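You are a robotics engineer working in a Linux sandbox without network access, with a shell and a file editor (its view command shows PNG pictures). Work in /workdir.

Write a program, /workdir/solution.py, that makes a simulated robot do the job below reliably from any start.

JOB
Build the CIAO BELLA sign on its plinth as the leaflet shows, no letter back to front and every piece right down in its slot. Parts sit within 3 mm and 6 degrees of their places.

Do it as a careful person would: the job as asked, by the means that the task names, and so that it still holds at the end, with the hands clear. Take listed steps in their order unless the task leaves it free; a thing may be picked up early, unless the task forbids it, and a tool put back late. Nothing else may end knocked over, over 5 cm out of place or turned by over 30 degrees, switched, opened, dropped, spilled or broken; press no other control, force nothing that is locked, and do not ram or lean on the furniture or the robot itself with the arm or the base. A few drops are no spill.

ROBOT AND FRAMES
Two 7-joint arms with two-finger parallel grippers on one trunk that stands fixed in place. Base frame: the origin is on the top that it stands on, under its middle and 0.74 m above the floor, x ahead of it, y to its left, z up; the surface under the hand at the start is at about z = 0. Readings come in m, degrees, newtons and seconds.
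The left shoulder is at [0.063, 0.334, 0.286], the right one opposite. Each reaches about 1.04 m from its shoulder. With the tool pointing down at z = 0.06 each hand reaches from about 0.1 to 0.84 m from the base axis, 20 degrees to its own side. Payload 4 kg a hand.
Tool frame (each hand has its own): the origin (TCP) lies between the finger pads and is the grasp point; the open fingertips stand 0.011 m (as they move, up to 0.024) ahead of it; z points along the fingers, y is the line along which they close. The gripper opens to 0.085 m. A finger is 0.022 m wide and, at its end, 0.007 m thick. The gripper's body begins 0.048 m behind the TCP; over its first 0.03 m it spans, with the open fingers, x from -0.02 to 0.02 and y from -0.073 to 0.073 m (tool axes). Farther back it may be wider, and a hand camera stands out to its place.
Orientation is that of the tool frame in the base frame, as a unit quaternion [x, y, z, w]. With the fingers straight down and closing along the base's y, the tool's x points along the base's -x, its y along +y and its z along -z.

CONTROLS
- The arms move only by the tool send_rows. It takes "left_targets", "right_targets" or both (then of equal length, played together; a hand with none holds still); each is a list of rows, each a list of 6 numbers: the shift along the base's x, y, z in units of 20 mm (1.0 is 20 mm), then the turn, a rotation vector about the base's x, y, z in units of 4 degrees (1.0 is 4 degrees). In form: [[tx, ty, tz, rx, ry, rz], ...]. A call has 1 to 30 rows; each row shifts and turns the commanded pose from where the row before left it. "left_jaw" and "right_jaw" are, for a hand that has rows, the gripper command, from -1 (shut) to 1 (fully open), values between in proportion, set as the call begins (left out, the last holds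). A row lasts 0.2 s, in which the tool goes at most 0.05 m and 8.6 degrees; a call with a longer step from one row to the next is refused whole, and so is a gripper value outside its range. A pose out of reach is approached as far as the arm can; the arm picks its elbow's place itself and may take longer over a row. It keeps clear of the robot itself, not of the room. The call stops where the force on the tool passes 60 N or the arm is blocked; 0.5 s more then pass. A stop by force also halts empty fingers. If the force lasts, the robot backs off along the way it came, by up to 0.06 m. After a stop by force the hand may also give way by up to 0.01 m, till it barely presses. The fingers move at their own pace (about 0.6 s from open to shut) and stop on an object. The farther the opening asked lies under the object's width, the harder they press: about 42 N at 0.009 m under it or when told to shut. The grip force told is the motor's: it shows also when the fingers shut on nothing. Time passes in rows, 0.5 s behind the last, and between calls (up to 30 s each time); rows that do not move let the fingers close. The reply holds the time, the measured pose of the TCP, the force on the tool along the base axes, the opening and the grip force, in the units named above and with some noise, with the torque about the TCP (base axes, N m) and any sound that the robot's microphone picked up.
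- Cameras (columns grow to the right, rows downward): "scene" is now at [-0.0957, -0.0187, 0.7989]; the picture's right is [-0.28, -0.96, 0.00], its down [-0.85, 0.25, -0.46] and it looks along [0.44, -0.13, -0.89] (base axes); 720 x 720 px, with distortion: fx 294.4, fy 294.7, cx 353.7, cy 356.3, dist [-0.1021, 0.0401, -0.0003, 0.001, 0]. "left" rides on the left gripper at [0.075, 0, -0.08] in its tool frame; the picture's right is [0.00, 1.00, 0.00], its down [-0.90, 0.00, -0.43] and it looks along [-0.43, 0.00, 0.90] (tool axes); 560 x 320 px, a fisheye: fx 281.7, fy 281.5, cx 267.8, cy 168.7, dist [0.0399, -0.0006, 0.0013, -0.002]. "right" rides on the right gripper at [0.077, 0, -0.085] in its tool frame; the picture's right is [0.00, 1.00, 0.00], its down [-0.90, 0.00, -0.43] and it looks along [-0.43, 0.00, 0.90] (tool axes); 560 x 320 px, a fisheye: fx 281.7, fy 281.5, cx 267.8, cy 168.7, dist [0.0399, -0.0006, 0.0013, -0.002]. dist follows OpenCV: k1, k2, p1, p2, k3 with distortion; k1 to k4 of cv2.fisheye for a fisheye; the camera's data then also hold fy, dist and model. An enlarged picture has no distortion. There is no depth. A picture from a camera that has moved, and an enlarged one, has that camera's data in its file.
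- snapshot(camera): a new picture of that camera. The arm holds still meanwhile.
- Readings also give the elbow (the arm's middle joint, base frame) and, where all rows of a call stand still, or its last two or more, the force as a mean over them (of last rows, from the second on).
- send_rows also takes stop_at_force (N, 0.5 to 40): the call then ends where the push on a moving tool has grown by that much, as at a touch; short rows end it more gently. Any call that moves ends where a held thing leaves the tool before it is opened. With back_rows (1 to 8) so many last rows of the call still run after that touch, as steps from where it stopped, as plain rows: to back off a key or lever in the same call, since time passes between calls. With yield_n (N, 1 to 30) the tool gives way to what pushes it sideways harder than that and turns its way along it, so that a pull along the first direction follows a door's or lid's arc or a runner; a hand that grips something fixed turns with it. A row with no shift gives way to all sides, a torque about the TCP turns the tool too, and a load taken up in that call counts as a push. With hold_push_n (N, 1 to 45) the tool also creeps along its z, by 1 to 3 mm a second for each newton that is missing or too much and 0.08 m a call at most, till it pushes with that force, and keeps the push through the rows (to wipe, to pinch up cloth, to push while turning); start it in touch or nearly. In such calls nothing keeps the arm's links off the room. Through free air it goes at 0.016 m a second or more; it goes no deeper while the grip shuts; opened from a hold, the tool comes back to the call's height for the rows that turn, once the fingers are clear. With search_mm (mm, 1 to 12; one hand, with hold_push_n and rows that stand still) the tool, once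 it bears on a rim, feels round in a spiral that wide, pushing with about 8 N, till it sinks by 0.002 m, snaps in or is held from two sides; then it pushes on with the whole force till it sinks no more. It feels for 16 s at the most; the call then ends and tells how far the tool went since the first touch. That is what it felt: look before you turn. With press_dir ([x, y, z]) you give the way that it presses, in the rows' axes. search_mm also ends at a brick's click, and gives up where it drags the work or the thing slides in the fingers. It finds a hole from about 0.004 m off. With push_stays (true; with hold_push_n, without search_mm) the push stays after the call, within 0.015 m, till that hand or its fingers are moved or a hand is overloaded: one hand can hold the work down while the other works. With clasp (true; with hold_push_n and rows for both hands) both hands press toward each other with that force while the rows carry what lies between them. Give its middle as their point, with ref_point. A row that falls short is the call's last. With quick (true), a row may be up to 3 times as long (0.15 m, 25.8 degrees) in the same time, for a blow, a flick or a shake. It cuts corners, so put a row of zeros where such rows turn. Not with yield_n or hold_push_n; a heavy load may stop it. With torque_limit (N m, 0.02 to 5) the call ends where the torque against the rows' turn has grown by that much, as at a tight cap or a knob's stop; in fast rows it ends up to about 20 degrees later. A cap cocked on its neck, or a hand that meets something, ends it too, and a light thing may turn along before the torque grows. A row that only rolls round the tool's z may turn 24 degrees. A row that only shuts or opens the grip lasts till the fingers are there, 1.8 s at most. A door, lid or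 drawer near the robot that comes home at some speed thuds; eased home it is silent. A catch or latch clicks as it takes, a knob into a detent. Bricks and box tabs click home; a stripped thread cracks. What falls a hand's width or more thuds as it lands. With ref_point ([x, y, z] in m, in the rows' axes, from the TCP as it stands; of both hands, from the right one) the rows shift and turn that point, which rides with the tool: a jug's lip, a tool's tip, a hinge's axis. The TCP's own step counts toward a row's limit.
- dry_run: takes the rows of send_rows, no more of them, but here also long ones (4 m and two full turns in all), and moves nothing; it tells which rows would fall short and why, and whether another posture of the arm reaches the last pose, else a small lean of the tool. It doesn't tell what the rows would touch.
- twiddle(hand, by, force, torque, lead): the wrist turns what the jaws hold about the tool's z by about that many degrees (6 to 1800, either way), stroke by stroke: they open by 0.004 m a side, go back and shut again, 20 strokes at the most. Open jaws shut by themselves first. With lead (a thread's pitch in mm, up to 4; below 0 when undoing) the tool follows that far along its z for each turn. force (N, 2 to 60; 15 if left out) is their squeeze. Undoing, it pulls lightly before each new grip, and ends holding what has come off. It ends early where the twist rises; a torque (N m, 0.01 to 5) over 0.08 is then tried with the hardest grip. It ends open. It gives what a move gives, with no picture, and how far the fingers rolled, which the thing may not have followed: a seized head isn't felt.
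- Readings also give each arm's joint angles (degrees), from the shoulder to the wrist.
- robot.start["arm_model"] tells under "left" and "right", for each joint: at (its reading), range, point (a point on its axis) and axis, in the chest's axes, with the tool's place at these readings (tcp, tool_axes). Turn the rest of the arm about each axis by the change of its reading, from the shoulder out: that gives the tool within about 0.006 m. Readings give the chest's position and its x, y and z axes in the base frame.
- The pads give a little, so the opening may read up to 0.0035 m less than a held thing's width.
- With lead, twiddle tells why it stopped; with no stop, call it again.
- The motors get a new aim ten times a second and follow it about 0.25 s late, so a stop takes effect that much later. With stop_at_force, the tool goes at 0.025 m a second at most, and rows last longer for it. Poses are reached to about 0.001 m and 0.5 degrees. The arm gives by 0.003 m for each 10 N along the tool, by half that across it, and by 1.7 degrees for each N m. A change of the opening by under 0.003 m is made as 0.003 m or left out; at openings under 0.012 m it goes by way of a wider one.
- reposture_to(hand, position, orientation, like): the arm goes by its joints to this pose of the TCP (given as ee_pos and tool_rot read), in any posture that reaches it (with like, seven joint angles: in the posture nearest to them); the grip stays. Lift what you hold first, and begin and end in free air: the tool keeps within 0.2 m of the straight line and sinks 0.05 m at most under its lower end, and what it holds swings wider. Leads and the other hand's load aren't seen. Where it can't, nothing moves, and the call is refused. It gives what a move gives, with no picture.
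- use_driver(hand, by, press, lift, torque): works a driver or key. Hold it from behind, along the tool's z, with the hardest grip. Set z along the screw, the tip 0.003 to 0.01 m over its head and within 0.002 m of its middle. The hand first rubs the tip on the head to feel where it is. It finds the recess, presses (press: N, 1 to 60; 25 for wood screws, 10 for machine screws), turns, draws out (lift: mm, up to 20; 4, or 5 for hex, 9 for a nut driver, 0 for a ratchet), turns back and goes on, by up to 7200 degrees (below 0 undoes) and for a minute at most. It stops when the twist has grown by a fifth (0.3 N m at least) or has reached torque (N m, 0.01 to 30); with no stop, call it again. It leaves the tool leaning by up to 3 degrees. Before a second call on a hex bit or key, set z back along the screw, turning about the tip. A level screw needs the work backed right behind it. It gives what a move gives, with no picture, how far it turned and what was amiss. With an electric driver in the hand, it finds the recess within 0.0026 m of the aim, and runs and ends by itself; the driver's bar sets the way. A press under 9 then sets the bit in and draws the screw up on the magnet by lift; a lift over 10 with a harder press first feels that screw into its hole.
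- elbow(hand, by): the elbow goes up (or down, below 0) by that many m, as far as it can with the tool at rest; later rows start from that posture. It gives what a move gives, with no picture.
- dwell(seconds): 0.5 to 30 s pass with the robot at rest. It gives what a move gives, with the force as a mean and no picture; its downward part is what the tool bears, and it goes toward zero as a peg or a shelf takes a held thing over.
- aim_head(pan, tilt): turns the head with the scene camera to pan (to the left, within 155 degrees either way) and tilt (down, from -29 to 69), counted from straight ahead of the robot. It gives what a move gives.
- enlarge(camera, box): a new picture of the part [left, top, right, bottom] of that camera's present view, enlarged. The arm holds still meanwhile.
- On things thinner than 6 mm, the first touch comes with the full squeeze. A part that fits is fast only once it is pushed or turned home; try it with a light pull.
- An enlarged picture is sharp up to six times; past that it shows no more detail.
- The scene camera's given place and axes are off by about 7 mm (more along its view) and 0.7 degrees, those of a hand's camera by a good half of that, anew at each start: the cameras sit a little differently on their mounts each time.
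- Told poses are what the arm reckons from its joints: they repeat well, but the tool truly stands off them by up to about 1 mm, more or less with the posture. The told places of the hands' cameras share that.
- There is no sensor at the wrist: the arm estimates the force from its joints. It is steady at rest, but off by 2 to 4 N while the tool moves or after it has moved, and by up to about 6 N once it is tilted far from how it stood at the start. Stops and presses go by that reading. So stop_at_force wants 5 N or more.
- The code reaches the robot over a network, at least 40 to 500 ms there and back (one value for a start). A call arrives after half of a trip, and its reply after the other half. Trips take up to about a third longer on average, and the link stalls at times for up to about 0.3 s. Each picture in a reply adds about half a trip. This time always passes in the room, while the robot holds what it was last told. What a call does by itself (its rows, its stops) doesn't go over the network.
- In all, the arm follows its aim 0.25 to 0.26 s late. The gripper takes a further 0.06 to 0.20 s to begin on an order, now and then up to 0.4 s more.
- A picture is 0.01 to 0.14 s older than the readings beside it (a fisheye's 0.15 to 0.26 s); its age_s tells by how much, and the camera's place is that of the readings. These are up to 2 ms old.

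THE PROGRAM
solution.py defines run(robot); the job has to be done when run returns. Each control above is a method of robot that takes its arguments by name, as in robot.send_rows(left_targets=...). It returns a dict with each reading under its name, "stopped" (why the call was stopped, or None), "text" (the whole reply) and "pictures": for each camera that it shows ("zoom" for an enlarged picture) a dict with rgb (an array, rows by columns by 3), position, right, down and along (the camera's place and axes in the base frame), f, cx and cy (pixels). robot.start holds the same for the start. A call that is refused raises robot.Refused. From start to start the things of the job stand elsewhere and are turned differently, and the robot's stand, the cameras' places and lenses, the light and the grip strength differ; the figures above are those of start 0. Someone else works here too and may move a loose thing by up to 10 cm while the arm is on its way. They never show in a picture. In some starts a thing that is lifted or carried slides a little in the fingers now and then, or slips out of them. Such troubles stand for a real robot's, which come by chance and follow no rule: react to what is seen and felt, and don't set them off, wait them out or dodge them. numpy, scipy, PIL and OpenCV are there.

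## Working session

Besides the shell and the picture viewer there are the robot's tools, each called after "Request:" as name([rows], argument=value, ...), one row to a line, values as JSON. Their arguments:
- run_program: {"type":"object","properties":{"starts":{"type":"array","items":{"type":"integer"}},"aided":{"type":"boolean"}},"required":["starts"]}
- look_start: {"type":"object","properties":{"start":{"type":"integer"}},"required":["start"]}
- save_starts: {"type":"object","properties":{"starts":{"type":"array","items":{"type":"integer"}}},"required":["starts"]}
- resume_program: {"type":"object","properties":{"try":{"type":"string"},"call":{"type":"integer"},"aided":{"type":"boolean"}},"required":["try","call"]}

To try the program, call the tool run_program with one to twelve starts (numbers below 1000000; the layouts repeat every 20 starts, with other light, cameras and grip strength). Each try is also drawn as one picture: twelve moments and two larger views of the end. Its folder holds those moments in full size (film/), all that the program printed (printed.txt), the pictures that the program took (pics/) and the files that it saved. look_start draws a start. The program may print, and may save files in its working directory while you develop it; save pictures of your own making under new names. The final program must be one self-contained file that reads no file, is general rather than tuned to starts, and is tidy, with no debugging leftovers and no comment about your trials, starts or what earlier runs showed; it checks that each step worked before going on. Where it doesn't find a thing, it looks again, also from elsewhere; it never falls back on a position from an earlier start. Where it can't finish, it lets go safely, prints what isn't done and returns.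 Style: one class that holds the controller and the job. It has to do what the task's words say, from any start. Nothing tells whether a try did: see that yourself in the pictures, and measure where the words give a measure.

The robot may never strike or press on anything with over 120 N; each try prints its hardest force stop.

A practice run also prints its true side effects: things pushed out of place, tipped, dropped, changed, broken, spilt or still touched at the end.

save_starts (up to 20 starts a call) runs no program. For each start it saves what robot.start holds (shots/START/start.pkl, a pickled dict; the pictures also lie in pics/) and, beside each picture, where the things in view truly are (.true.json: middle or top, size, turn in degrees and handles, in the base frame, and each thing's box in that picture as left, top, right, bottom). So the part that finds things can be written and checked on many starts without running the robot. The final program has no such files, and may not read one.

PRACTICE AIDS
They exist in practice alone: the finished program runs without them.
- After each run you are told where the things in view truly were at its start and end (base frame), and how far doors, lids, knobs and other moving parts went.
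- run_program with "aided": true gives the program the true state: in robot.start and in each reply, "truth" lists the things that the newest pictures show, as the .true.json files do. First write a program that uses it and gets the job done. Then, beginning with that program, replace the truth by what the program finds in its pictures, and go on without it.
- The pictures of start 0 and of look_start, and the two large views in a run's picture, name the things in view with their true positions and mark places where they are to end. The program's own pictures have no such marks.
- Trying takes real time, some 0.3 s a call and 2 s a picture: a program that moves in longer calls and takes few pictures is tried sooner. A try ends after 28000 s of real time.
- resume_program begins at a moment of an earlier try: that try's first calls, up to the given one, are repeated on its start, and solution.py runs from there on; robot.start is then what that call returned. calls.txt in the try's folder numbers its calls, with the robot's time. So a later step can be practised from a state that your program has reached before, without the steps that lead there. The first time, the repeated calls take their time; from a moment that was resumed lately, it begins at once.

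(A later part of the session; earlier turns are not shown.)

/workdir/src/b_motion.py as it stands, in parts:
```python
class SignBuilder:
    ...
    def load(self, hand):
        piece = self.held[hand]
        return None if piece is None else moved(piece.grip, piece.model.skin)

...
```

View /workdir/start0/pics/000_scene.png

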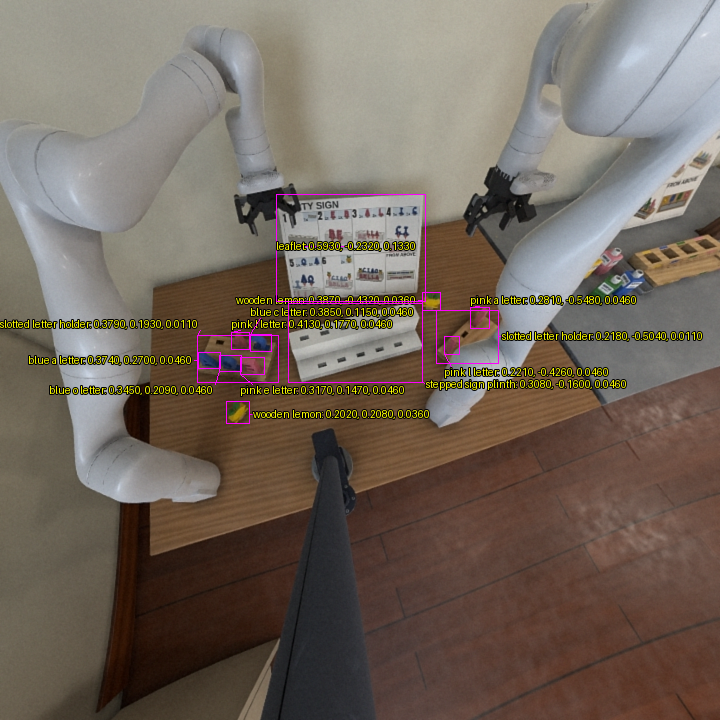

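```bash
cd /workdir && cat dev/lib.py dev/cal1.py dev/e3.py dev/rect2.py; ls pics runs/005_start9 runs/005_start9/pics runs/006_start9/pics runs/003_start1/pics; cat mont.py
```

```text
import numpy as np, pickle, time, json
from scipy.spatial.transform import Rotation as Rot
def rv(v): return Rot.from_rotvec(v).as_matrix()
def Rz(d): return rv([0,0,np.radians(d)])
DOWN=np.diag([-1.,1,-1])
class X:
    def __init__(s,robot):
        s.r=robot; s.st=dict(robot.start); s.log=[]
        s.chest=np.array(s.st['chest position']); s.mount={}
        for h in ('left','right'):
            if h in s.st['pictures']:
                p=s.st['pictures'][h]; P,R=s.pose(h)
                s.mount[h]=(R.T@(p['position']-P),R.T@np.array([p['right'],p['down'],p['along']]).T)
    def pose(s,h): return np.array(s.st[h+'_ee_pos']),Rot.from_quat(s.st[h+'_tool_rot']).as_matrix()
    def q(s,h): return np.array(s.st[h+'_joint angles'])
    def fk(s,h,q):
        m=s.st['arm_model'][h]; R=np.eye(3); t=s.chest.copy(); Ps=[];As=[]
        for i in range(7):
            p=np.array(m['point'][i]);a=np.array(m['axis'][i]);a=a/np.linalg.norm(a)
            Ps.append(R@p+t);As.append(R@a)
            Ri=rv(a*np.radians(q[i]-m['at'][i])); t=R@(p-Ri@p)+t; R=R@Ri
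        return R@m['tcp']+t,R@np.array(m['tool_axes']).T,np.array(Ps),np.array(As)
    def ik(s,h,P,R):
        rg=np.array(s.st['arm_model'][h]['range']); best=None
        W=P-R[:,2]*0.3095; b=np.array([.06,.33 if h=='left' else -.33]); az=np.degrees(np.arctan2(*(W[:2]-b)[::-1]))
        for q5 in(0,90,-90):
          for q7 in (-120,0,120):
            q=np.array([-az if h=='left' else az,20,0,90,q5,70,q7],float)
            for it in range(60):
                p,r,Ps,As=s.fk(h,q)
                e=np.r_[P-p,0.3*Rot.from_matrix(R@r.T).as_rotvec()]
                if np.abs(e).max()<1e-4:break
                J=np.vstack([np.cross(As,p-Ps).T,0.3*As.T])
                w=np.array([1,1,.1,1,1,1,1]);J=J*w
                d=np.degrees(w*(J.T@np.linalg.solve(J@J.T+1e-4*np.eye(6),e))); d*=min(1,25/np.abs(d).max())
                q=np.clip(q+d,rg[:,0]+2,rg[:,1]-2)
            else: continue
            c=abs(q[2])+.2*np.abs(q-s.q(h)).sum()
            if best is None or c<best[0]: best=(c,q)
        return None if best is None else best[1]
    def upd(s,r):
        s.st.update({k:v for k,v in r.items() if k!='pictures'})
        if r.get('stopped'): print('STOP',r['stopped'])
        return r
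    def line(s,h,P,R,step=0.035,jaw=None,**kw):
        p,r=s.pose(h); d=np.array(P)-p; w=np.degrees(Rot.from_matrix(R@r.T).as_rotvec())
        n=int(max(1,np.ceil(np.linalg.norm(d)/step),np.ceil(np.linalg.norm(w)/8)))
        row=list(np.r_[d/n/.02,w/n/4])
        while n>0:
            k=min(n,30);n-=k
            a={h+'_targets':[row]*k,**kw}
            if jaw is not None:a[h+'_jaw']=jaw
            o=s.upd(s.r.send_rows(**a))
            if o['stopped']:break
        return o
    def jaw(s,h,w):
        return s.upd(s.r.send_rows(**{h+'_targets':[[0]*6]*4,h+'_jaw':float(w/0.085*2-1)}))
    def go(s,h,P,R):
        q=s.ik(h,np.array(P),R)
        if q is None: print('no ik',h,np.round(P,3)); return False
        t=s.st['clock']
        try: o=s.upd(s.r.reposture_to(hand=h,position=[float(x) for x in P],orientation=[float(x) for x in Rot.from_matrix(R).as_quat()],like=[float(x) for x in q]))
        except s.r.Refused as e: print('refused',h,np.round(P,3),q.round(),e); return False
        p,r=s.pose(h)
        print('go',h,'dt %.1f'%(s.st['clock']-t),'err',((p-P)*1e3).round(1),'%.2f'%np.degrees(Rot.from_matrix(R@r.T).magnitude()),'dq',(s.q(h)-q).round(1),'q',q.round(),'fk',((s.fk(h,s.q(h))[0]-p)*1e3).round(1))
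        return True
    def viewpose(s,h,T,az,el,dist):
        a,e=np.radians([az,el]); along=-np.array([np.cos(a)*np.cos(e),np.sin(a)*np.cos(e),np.sin(e)])
        right=np.array([np.sin(a),-np.cos(a),0]); Rc=np.array([right,np.cross(along,right),along]).T
        t,m=s.mount[h]; R=Rot.from_matrix(Rc@m.T).as_matrix()
        return np.array(T)-along*dist-R@t,R
    def shot(s,h,box=None,tag=''):
        r=s.r.snapshot(camera=h) if box is None else s.r.enlarge(camera=h,box=[int(b) for b in box])
        p=dict(r['pictures'][h if box is None else 'zoom']); p.update(cam=h,tag=tag,box=box,left=s.pose('left'),right_=s.pose('right'))
        s.log.append(p); return p
    def save(s): pickle.dump(s.log,open('log.pkl','wb'))
    def truth(s):
        return s.r.start['truth']
import pickle,numpy as np,cv2,sys
sys.path.insert(0,'/workdir')
from mont import mont
from scipy.spatial.transform import Rotation as Rot
from scipy.optimize import least_squares
from scipy.ndimage import map_coordinates,gaussian_filter1d
rv=lambda v:Rot.from_rotvec(v).as_matrix()
def cam(p,d):
    R=np.array([p['right'],p['down'],p['along']]).T; u,_,v=np.linalg.svd(R);R=u@v
    return p['position']+R@d[:3],R@rv(d[3:6])
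def proj(p,d,X):
    t,R=cam(p,d); c=(X-t)@R
    return c[:,:2]/c[:,2:]*p['f']+[p['cx'],p['cy']]
names='x y yaw hl ut ul pitch sl sw ustep'.split()
def model(g):
    x,y,yaw,hl,ut,ul,pitch,sl,sw,ustep=g
    A=[];B=[];K=[]
    def rect(x0,x1,y0,y1,z,n,kind,sides=(0,1,2,3)):
        c=np.array([[x0,y0,z],[x1,y0,z],[x1,y1,z],[x0,y1,z]])
        for i in sides:
            a,b=c[i],c[(i+1)%4]
            for f in np.linspace(.2,.8,n) if kind==0 else np.linspace(.05,.95,n): A.append(a+(b-a)*f);B.append((b-a)/np.linalg.norm(b-a));K.append(kind)
    for i in range(6): rect(ut-sw/2,ut+sw/2,(i-2.5)*pitch-sl/2,(i-2.5)*pitch+sl/2,.092,3,0)
    for i in range(5): rect(ul-sw/2,ul+sw/2,(i-2)*pitch-sl/2,(i-2)*pitch+sl/2,hl,3,0)
    rect(ustep,.057,-.185,.185,.092,12,1)
    rect(-.057,ustep,-.185,.185,hl,12,1,(0,2,3))
    R=rv([0,0,yaw]);return np.array(A)@R.T+[x,y,0],np.array(B)@R.T,np.array(K)
if __name__=='__main__':
    L=pickle.load(open('runs/005_start9/log.pkl','rb'))
    V=[p for p in L if p['tag']=='plinthz']
    g=np.array([.308,-.06,0,.028,.0285,-.0285,.058,.025,.012,0]);d=np.zeros(6)
    for rng in (14,10,6,4,3,2,2):
        obs=[];ims=[]
        A,B,K=model(g)
        for p in V:
            a=proj(p,d,A);t=proj(p,d,A+B*1e-3)-a;t/=np.linalg.norm(t,axis=1)[:,None];n=np.c_[t[:,1],-t[:,0]]
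            s=np.arange(-rng-2,rng+2.01,.25)
            pts=a[:,None]+n[:,None]*s[:,None]
            I=map_coordinates(p['rgb'][...,2].astype(float),[pts[...,1],pts[...,0]],order=1,mode='nearest')
            G=gaussian_filter1d(I,3,axis=1,order=1)*4*np.where(K==0,-1,1)[:,None]
            G[:,:8]=0;G[:,-8:]=0
            j=G.argmax(1);ok=(G.max(1)>6)&(a>5).all(1)&(a<555).all(1)&(j>8)&(j<len(s)-9)&(I.max(1)>110)
            q=a+n*s[j][:,None];obs.append((p,ok,q,n))
            im=p['rgb'][...,::-1].copy()
            for u,o in zip(a,ok): cv2.circle(im,tuple(int(round(v)) for v in u),1,(0,255,0) if o else (0,0,255),-1)
            ims.append(im)
        def res(z):
            A=model(z[:10])[0]
            return np.concatenate([((proj(p,z[10:],A)-q)*n).sum(1)[ok] for p,ok,q,n in obs])
        o=least_squares(res,np.r_[g,d],loss='cauchy',f_scale=rng/4,x_scale=1e-3)
        g,d=o.x[:10],o.x[10:];print(rng,len(o.fun),np.median(np.abs(o.fun)).round(2),dict(zip(names,(g*1e3).round(2).tolist())),(d*1e3).round(2))
    mont(ims[:4],'pics/a.png',2,1)
    np.save('dev/d_left9.npy',d)
def run(robot):
    x=X(robot); h='right'
    def short(r): return {k:v for k,v in r.items() if k not in ('pictures',)}
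    print(short(robot.dry_run(right_targets=[[0,-5,0,0,0,0],[0,0,-3,0,0,0]])))
    print(short(robot.dry_run(right_targets=[[0,-5,0,0,0,0],[-14,0,-3,0,0,0],[14,0,0,0,0,0]])))
    print(short(robot.dry_run(right_targets=[[0,0,0,0,0,-30],[0,0,0,0,0,-30]])))
    print(short(robot.dry_run(right_targets=[[0,0,0,0,0,30],[0,0,0,0,0,30]])))
    print(short(robot.dry_run(right_targets=[[0,-5,0,0,0,0],[0,0,-20,0,0,0]])))
    x.line('left',[.3,.6,.35],DOWN)
    x.go(h,[.33,-.1,.2],Rz(-90)@DOWN)
    c=np.array([.33,-.1,.2]); rng=np.random.default_rng(0)
    for d in [[0,0,-20],[0,0,0],[.5,0,0],[.5,0,0],[-.5,0,0],[0,.5,0],[0,-.5,0],[0,-.5,0],[.2,0,0],[.2,0,0],[0,0,-3],[2,0,0],[-2,0,0],[0,2,0],[0,-2,0],[0,0,-10],[0,0,0]]:
        c=c+np.array(d)*1e-3; t=x.st['clock']
        x.upd(robot.send_rows(right_targets=[[v/20 for v in d]+[0,0,0]]))
        print(d,((x.pose(h)[0]-c)*1e3).round(1),x.st['right_tool_rot'],x.st['right_ft_force'],round(x.st['clock']-t,1))
    x.upd(robot.dwell(seconds=2));print(((x.pose(h)[0]-c)*1e3).round(1))
    p=x.shot('right',[0,0,560,320]);print(p['f'],p['cx'],p['cy'],p['rgb'].shape)
    try: p=x.shot('scene',[-50,0,500,550]);print(p['f'],p['cx'],p['cy'],p['rgb'].shape)
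    except robot.Refused as e: print(e)
from cal1 import *
def projd(p,X):
    R=np.array([p['right'],p['down'],p['along']]).T;c=(X-p['position'])@R
    a=c[:,:2]/np.maximum(c[:,2:],1e-3)
    if 'dist' in p:
        r2=(a**2).sum(1,keepdims=True);k=p['dist'];a=a*(1+k[0]*r2+k[1]*r2**2)
    return a*p['f']+[p['cx'],p['cy']]
L=pickle.load(open('runs/006_start9/log.pkl','rb'))
ims=[]
for i,ax in((0,1),(2,1),(5,0)):
    p=L[i];P,R=p['left']
    z,y=np.meshgrid(np.arange(-220,40,.4),np.arange(110,-80,-.4))
    X=P+1e-3*(z.ravel()[:,None]*R[:,2]+y.ravel()[:,None]*R[:,ax])
    im=cv2.remap(p['rgb'][...,::-1],projd(p,X).astype(np.float32).reshape(*z.shape,2),None,1)
    im=(255*(im/255.)**.6).astype(np.uint8)
    for a in range(-220,41,20):
        for b in range(-80,111,20): cv2.circle(im,(int((a+220)*2.5),int((110-b)*2.5)),2,(0,0,255) if a*b else (255,0,0),-1)
    ims.append(im)
mont(ims,'pics/a.png',3,1)
ims=[]
for s,zz in((6,0),(6,-.74),(16,0),(16,-.74),(1,0),(1,-.74)):
    p=pickle.load(open(f'shots/{s}/start.pkl','rb'))['pictures']['scene']
    y,x=np.meshgrid(np.arange(1.3,-1.1,-.004),np.arange(1.0,-.5,-.004))
    im=cv2.remap(p['rgb'][...,::-1],projd(p,np.c_[x.ravel(),y.ravel(),0*x.ravel()+zz]).astype(np.float32).reshape(*x.shape,2),None,1)
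    for a in range(-5,11):
        for b in range(-11,14): cv2.circle(im,(int((1.3-b/10)*250),int((1-a/10)*250)),1+(a%5==0 and b%5==0)*2,(0,255,0) if a*b else (255,0,0),-1)
    ims.append(im)
mont(ims,'pics/b.png',2,1)
pics:
a.png
b.png
m.png

runs/003_start1/pics:
000_left.json
000_left.png
000_right.json
000_right.png
000_scene.json
000_scene.png
002_zoom.json
002_zoom.png
003_zoom.json
003_zoom.png
004_zoom.json
004_zoom.png
005_zoom.json
005_zoom.png
006_zoom.json
006_zoom.png
007_zoom.json
007_zoom.png
008_zoom.json
008_zoom.png
010_zoom.json
010_zoom.png
011_zoom.json
011_zoom.png
012_zoom.json
012_zoom.png

runs/005_start9:
calls.txt
film
film.png
log.pkl
pics
printed.txt
solution.py

runs/005_start9/pics:
000_left.json
000_left.png
000_right.json
000_right.png
000_scene.json
000_scene.png
005_left.json
005_left.png
006_zoom.json
006_zoom.png
010_left.json
010_left.png
011_zoom.json
011_zoom.png
015_left.json
015_left.png
016_zoom.json
016_zoom.png
020_left.json
020_left.png
021_zoom.json
021_zoom.png
025_left.json
025_left.png
026_zoom.json
026_zoom.png
038_zoom.json
038_zoom.png
041_zoom.json
041_zoom.png
045_zoom.json
045_zoom.png
048_zoom.json
048_zoom.png
052_zoom.json
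052_zoom.png
056_zoom.json
056_zoom.png
059_zoom.json
059_zoom.png
063_zoom.json
063_zoom.png
067_zoom.json
067_zoom.png
073_zoom.json
073_zoom.png
077_zoom.json
077_zoom.png
081_zoom.json
081_zoom.png
084_zoom.json
084_zoom.png
088_zoom.json
088_zoom.png

runs/006_start9/pics:
000_left.json
000_left.png
000_right.json
000_right.png
000_scene.json
000_scene.png
005_zoom.json
005_zoom.png
007_zoom.json
007_zoom.png
010_zoom.json
010_zoom.png
014_zoom.json
014_zoom.png
016_zoom.json
016_zoom.png
019_zoom.json
019_zoom.png
026_right.json
026_right.png
027_zoom.json
027_zoom.png
029_zoom.json
029_zoom.png
032_zoom.json
032_zoom.png
034_zoom.json
034_zoom.png
038_right.json
038_right.png
039_zoom.json
039_zoom.png
041_zoom.json
041_zoom.png
045_zoom.json
045_zoom.png
048_zoom.json
048_zoom.png
import sys,cv2,numpy as np
def mont(files,out,cols=2,scale=1.0):
    ims=[cv2.imread(f) if isinstance(f,str) else f for f in files]
    ims=[cv2.resize(i,None,fx=scale,fy=scale,interpolation=cv2.INTER_AREA) for i in ims]
    h=max(i.shape[0] for i in ims); w=max(i.shape[1] for i in ims)
    rows=(len(ims)+cols-1)//cols
    M=np.zeros((rows*h,cols*w,3),np.uint8)
    for k,i in enumerate(ims):
        if i.ndim==2: i=cv2.cvtColor(i,cv2.COLOR_GRAY2BGR)
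        M[k//cols*h:k//cols*h+i.shape[0],k%cols*w:k%cols*w+i.shape[1]]=i
    cv2.imwrite(out,M)
if __name__=='__main__':
    mont(sys.argv[4:],sys.argv[1],int(sys.argv[2]),float(sys.argv[3]))
```

```bash
cd /workdir && python3 mont.py pics/a.png 4 0.7 runs/005_start9/pics/0{38,41,45,48,52,56,59,63,67,73,77,81}_zoom.png && python3 mont.py pics/b.png 4 0.7 runs/006_start9/pics/0{27,29,32,34,39,41,45,48}_zoom.png && python3 mont.py pics/m.png 4 0.55 runs/003_start1/pics/0{03,04,05,06,07,08,10,11}_zoom.png
```

```text
(no output)
```

View /workdir/pics/a.png

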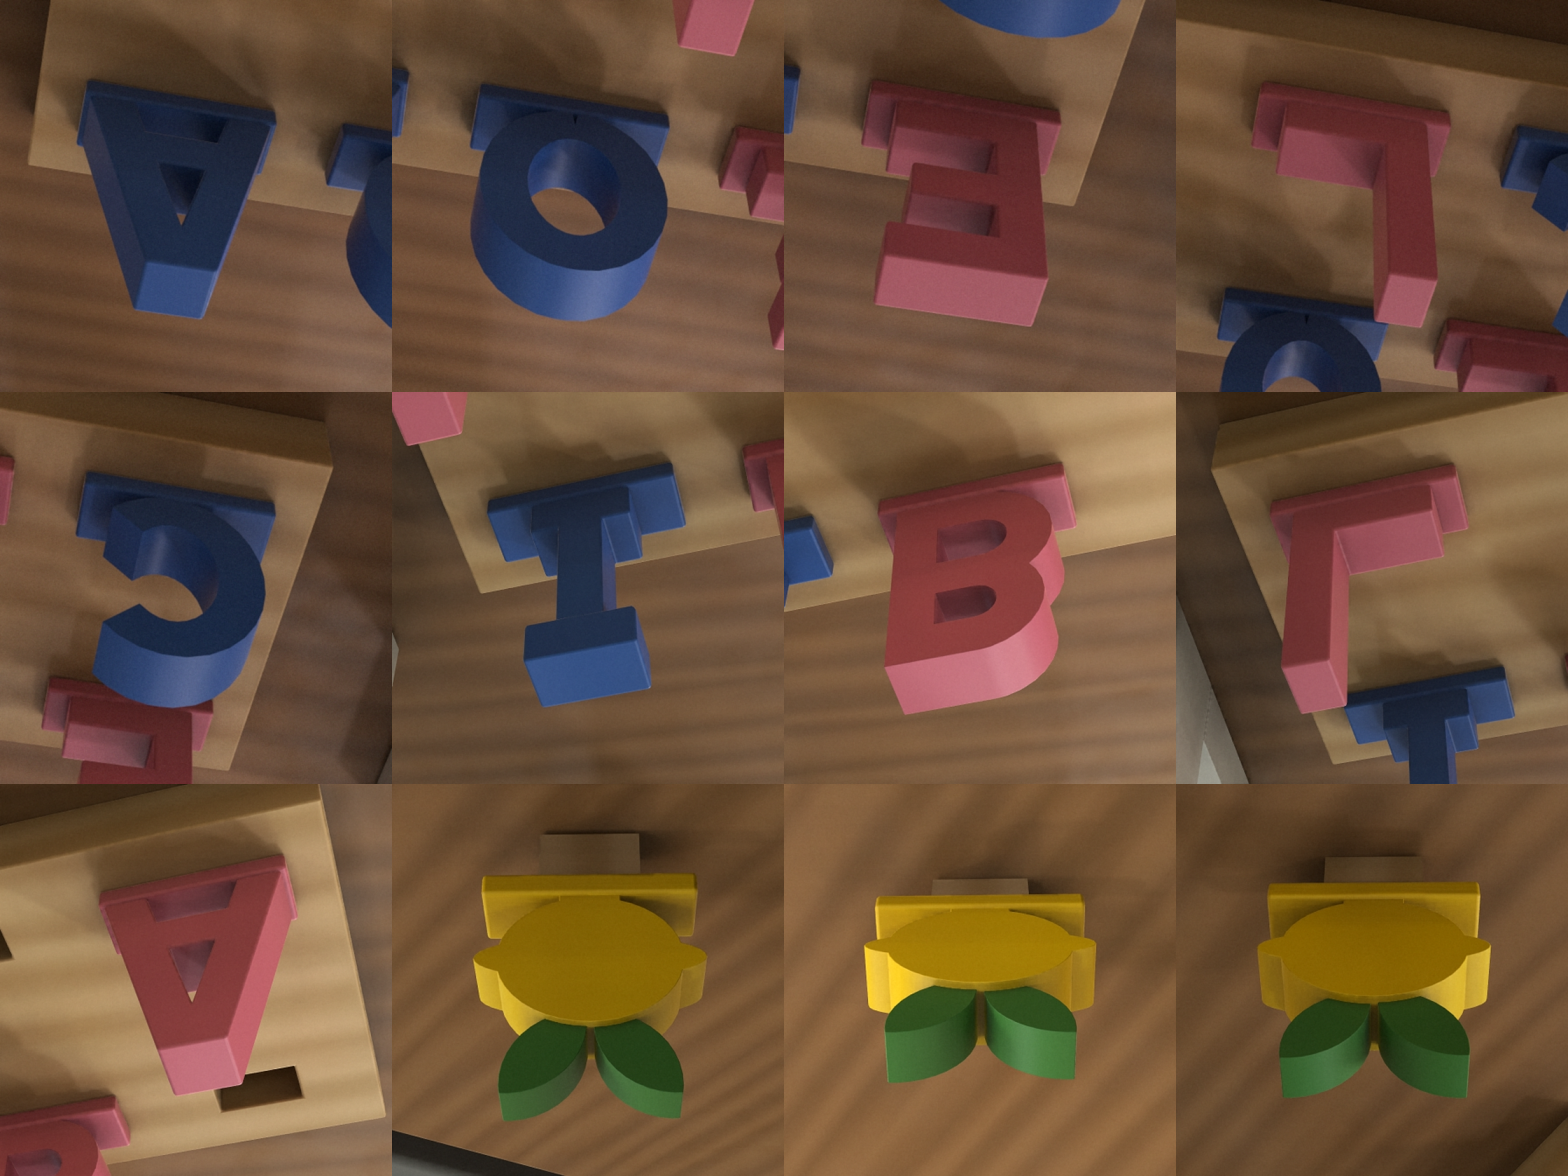

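View /workdir/pics/b.png

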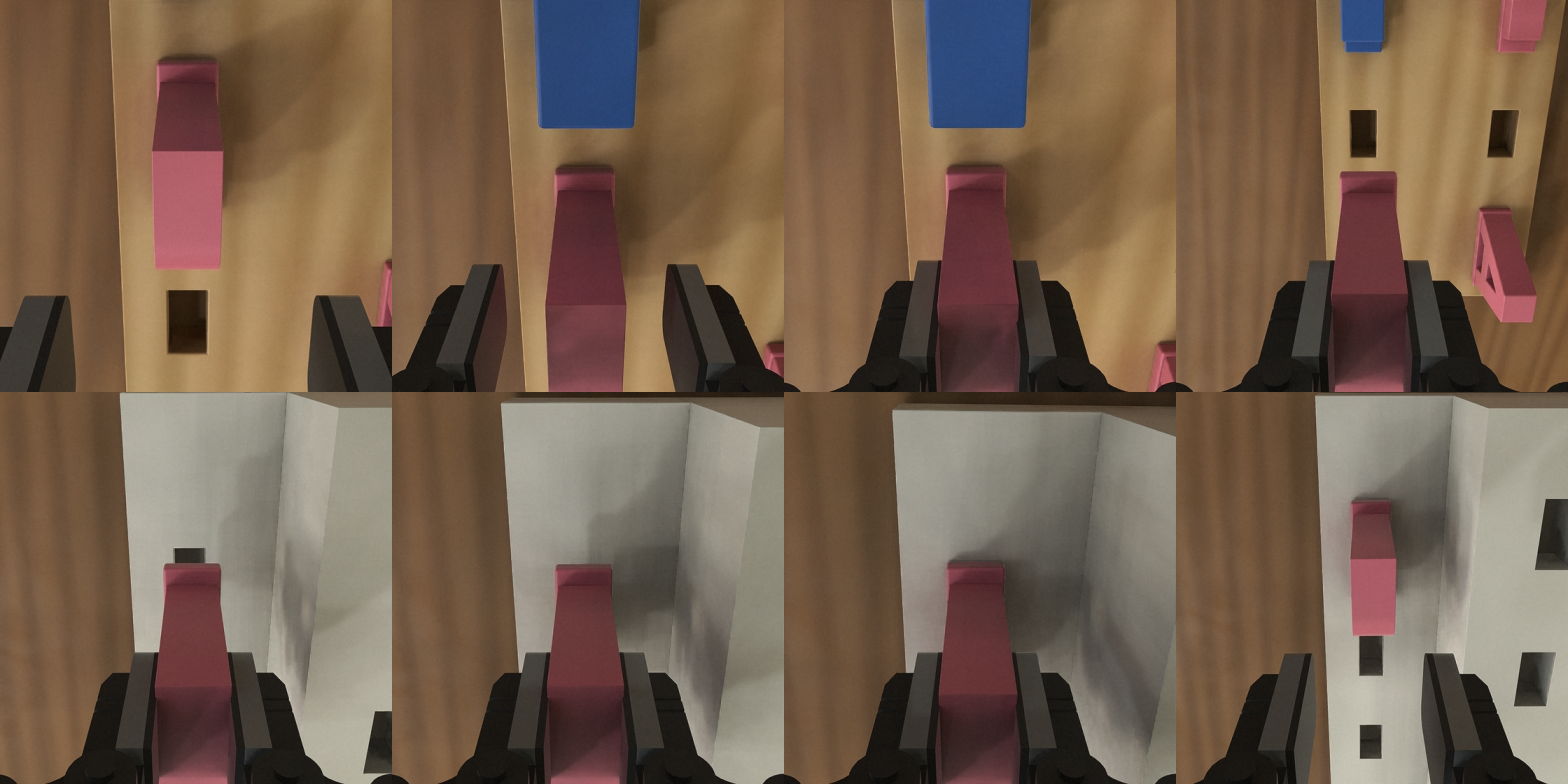

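View /workdir/pics/m.png

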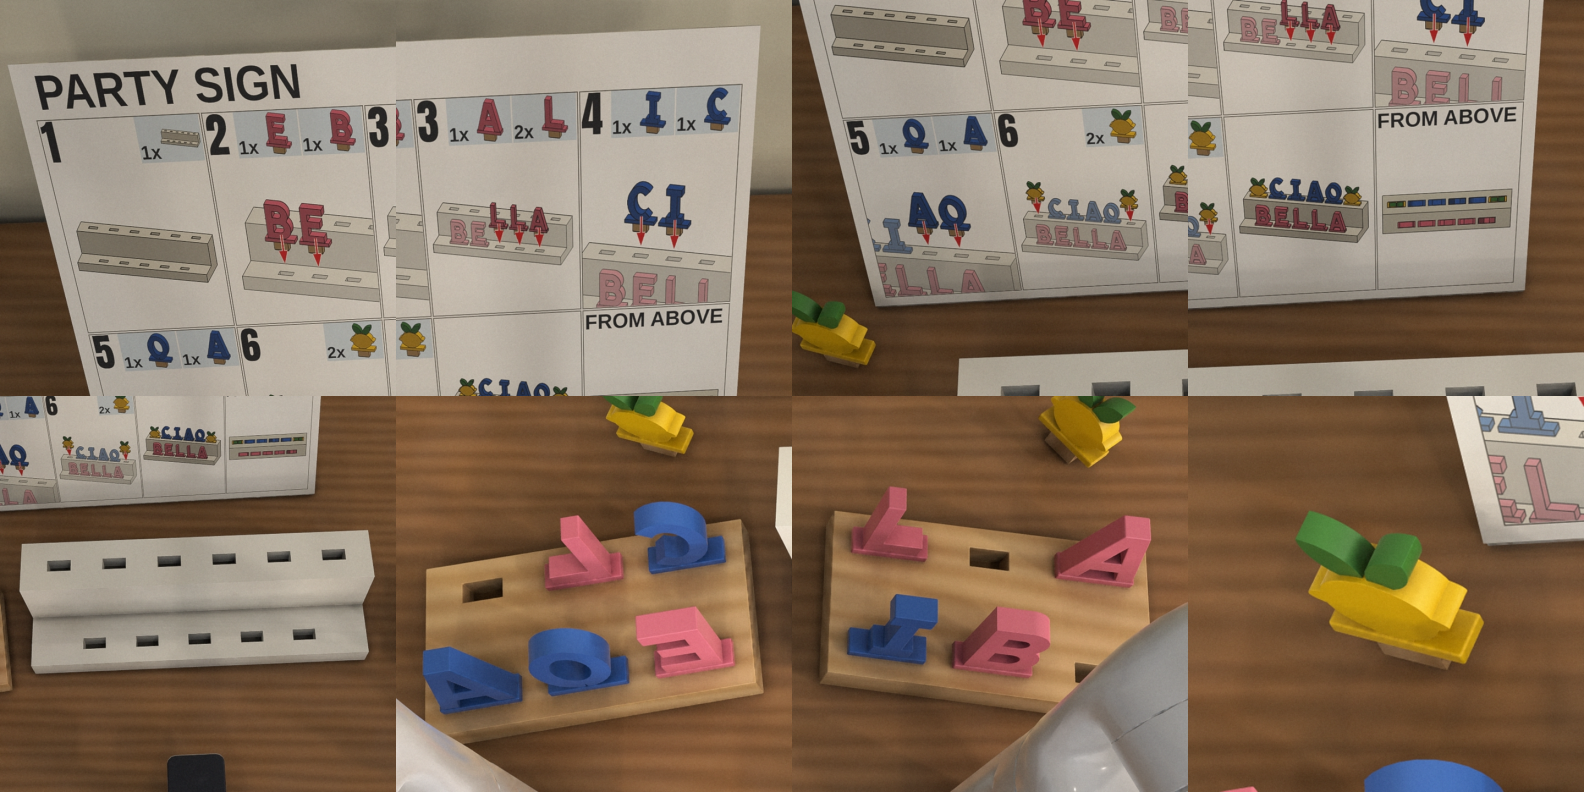

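```bash
cd /workdir && cat runs/007_start9/printed.txt | tail -5 | cut -c1-400; ls runs/007_start9/pics; cat runs/007_start9/pics/*zoom.json; python3 -c "
import pickle,numpy as np
s=pickle.load(open('shots/0/start.pkl','rb'))
print(s.keys()); print(s['arm_model']['left']['range'])
for k,v in s['pictures']['left'].items(): print(k, v if k!='rgb' else v.shape)
"; cat shots/0/pics/000_scene.true.json | python3 -c "
import json,sys
d=json.load(sys.stdin)
print(type(d)); print(d if isinstance(d,dict) else d[:3])" | cut -c1-1500; cat lay.py
```

```text
[0, 0, -10] [0.4 0.3 0. ] [0.706, 0.708, 0.001, 0.0] [1.5, -2.7, 0.4] 0.9
[0, 0, 0] [0.3 0.2 0.1] [0.706, 0.708, 0.001, 0.0] [1.5, -2.6, 0.3] 0.8
[0.3 0.2 0.1]
150.7 236.5 323.1 (560, 560, 3)
-50 is not a number from 0 to 720
000_left.json
000_left.png
000_right.json
000_right.png
000_scene.json
000_scene.png
031_zoom.json
031_zoom.png
{"position": [0.3313, -0.0238, 0.2518], "right": [1.0, 0.0025, -0.0013], "down": [0.0028, -0.9036, 0.4286], "along": [-0.0002, -0.4286, -0.9036], "f": 150.7, "cx": 236.5, "cy": 323.1, "age_s": 0.18}dict_keys(['stopped', 'text', 'clock', 'left_ee_pos', 'left_tool_rot', 'left_ft_force', 'left_wrist_torque', 'left_gripper_width', 'left_finger_force', 'left_joint angles', 'left_elbow', 'right_ee_pos', 'right_tool_rot', 'right_ft_force', 'right_wrist_torque', 'right_gripper_width', 'right_finger_force', 'right_joint angles', 'right_elbow', 'chest position', 'chest axes', 'head pan, tilt', 'pictures', 'arm_model'])
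[[-175.0, 175.0], [-126.0, 126.0], [-175.0, 175.0], [2.0, 145.0], [-175.0, 175.0], [-117.0, 117.0], [-175.0, 175.0]]
position [ 0.4687 -0.0123  0.3813]
right [ 2.e-03  1.e+00 -2.e-04]
down [ 0.9019 -0.0017  0.4321]
along [ 0.4321 -0.001  -0.9019]
f 281.7
cx 267.8
cy 168.7
fy 281.5
dist [ 0.0399 -0.0006  0.0013 -0.002 ]
model fisheye
age_s 0.195
rgb (320, 560, 3)
<class 'dict'>
{'time_s': 0.0, 'things': [{'name': 'pink b letter', 'centre': [0.184, -0.52, 0.046], 'size': [0.05, 0.018, 0.08], 'yaw': -64.0, 'tilt': 0, 'foot_top_z': [0.006, 0.086]}, {'name': 'pink e letter', 'centre': [0.317, 0.147, 0.046], 'size': [0.05, 0.018, 0.08], 'yaw': 65.0, 'tilt': 0, 'foot_top_z': [0.006, 0.086], 'box': [240, 357, 264, 374]}, {'name': 'pink l letter', 'centre': [0.221, -0.426, 0.046], 'size': [0.05, 0.018, 0.08], 'yaw': -64.0, 'tilt': 0, 'foot_top_z': [0.006, 0.086], 'box': [444, 336, 459, 354]}, {'name': 'pink l letter', 'centre': [0.413, 0.177, 0.046], 'size': [0.05, 0.018, 0.08], 'yaw': 65.0, 'tilt': 0, 'foot_top_z': [0.006, 0.086], 'box': [231, 332, 249, 349]}, {'name': 'pink a letter', 'centre': [0.281, -0.548, 0.046], 'size': [0.05, 0.018, 0.08], 'yaw': -64.0, 'tilt': 0, 'foot_top_z': [0.006, 0.086], 'box': [470, 307, 489, 328]}, {'name': 'wooden lemon', 'centre': [0.387, -0.432, 0.036], 'size': [0.052, 0.018, 0.073], 'yaw': -114.0, 'tilt': 0, 'foot_top_z': [0.0, 0.073], 'box': [422, 292, 440, 310]}, {'name': 'blue c letter', 'centre': [0.385, 0.115, 0.046], 'size': [0.05, 0.018, 0.08], 'yaw': 65.0, 'tilt': 0, 'foot_top_z': [0.006, 0.086], 'box': [250, 334, 271, 351]}, {'name': 'blue i letter', 'centre': [0.154, -0.459, 0.046], 'size': [0.05, 0.018, 0.08], 'yaw': -64.0, 'tilt': 0, 'foot_top_z': [0.006, 0.086]}, {'name': 'blue a letter', 'centre': [0.374, 0.27, 0.046], 'size': [0.05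, 0.018, 0.08], 'yaw': -115.0, 'tilt': 0, 'foot_top_z': [0.006, 0.086], 'bo
import json,glob,pickle
import numpy as np, cv2
ims=[]
for s in range(20):
    T={}
    for c in ['scene','left','right']:
        for t in json.load(open(f'shots/{s}/pics/000_{c}.true.json'))['things']:
            T[(t['name'],tuple(t['centre']))]=t
    st=pickle.load(open(f'shots/{s}/start.pkl','rb'))
    print('== start',s,st['left_ee_pos'],st['right_ee_pos'],st['head pan, tilt'],st['pictures']['scene']['position'],st['pictures']['scene']['f'], st['chest position'])
    print('  '+' | '.join(f"{k[0].replace(' letter','').replace('slotted ','').replace('stepped sign ','').replace('wooden ','')} {k[1][0]:.3f},{k[1][1]:.3f},{t['yaw']:.0f}" for k,t in sorted(T.items())))
    if s<3: print({k[0]:t['size'] for k,t in T.items()})
    ims.append(cv2.resize(st['pictures']['scene']['rgb'][60:560,:,::-1],None,fx=.6,fy=.6,interpolation=cv2.INTER_AREA))
cv2.imwrite('pics/m.png',np.vstack([np.hstack(ims[i*4:i*4+4]) for i in range(5)]))
```

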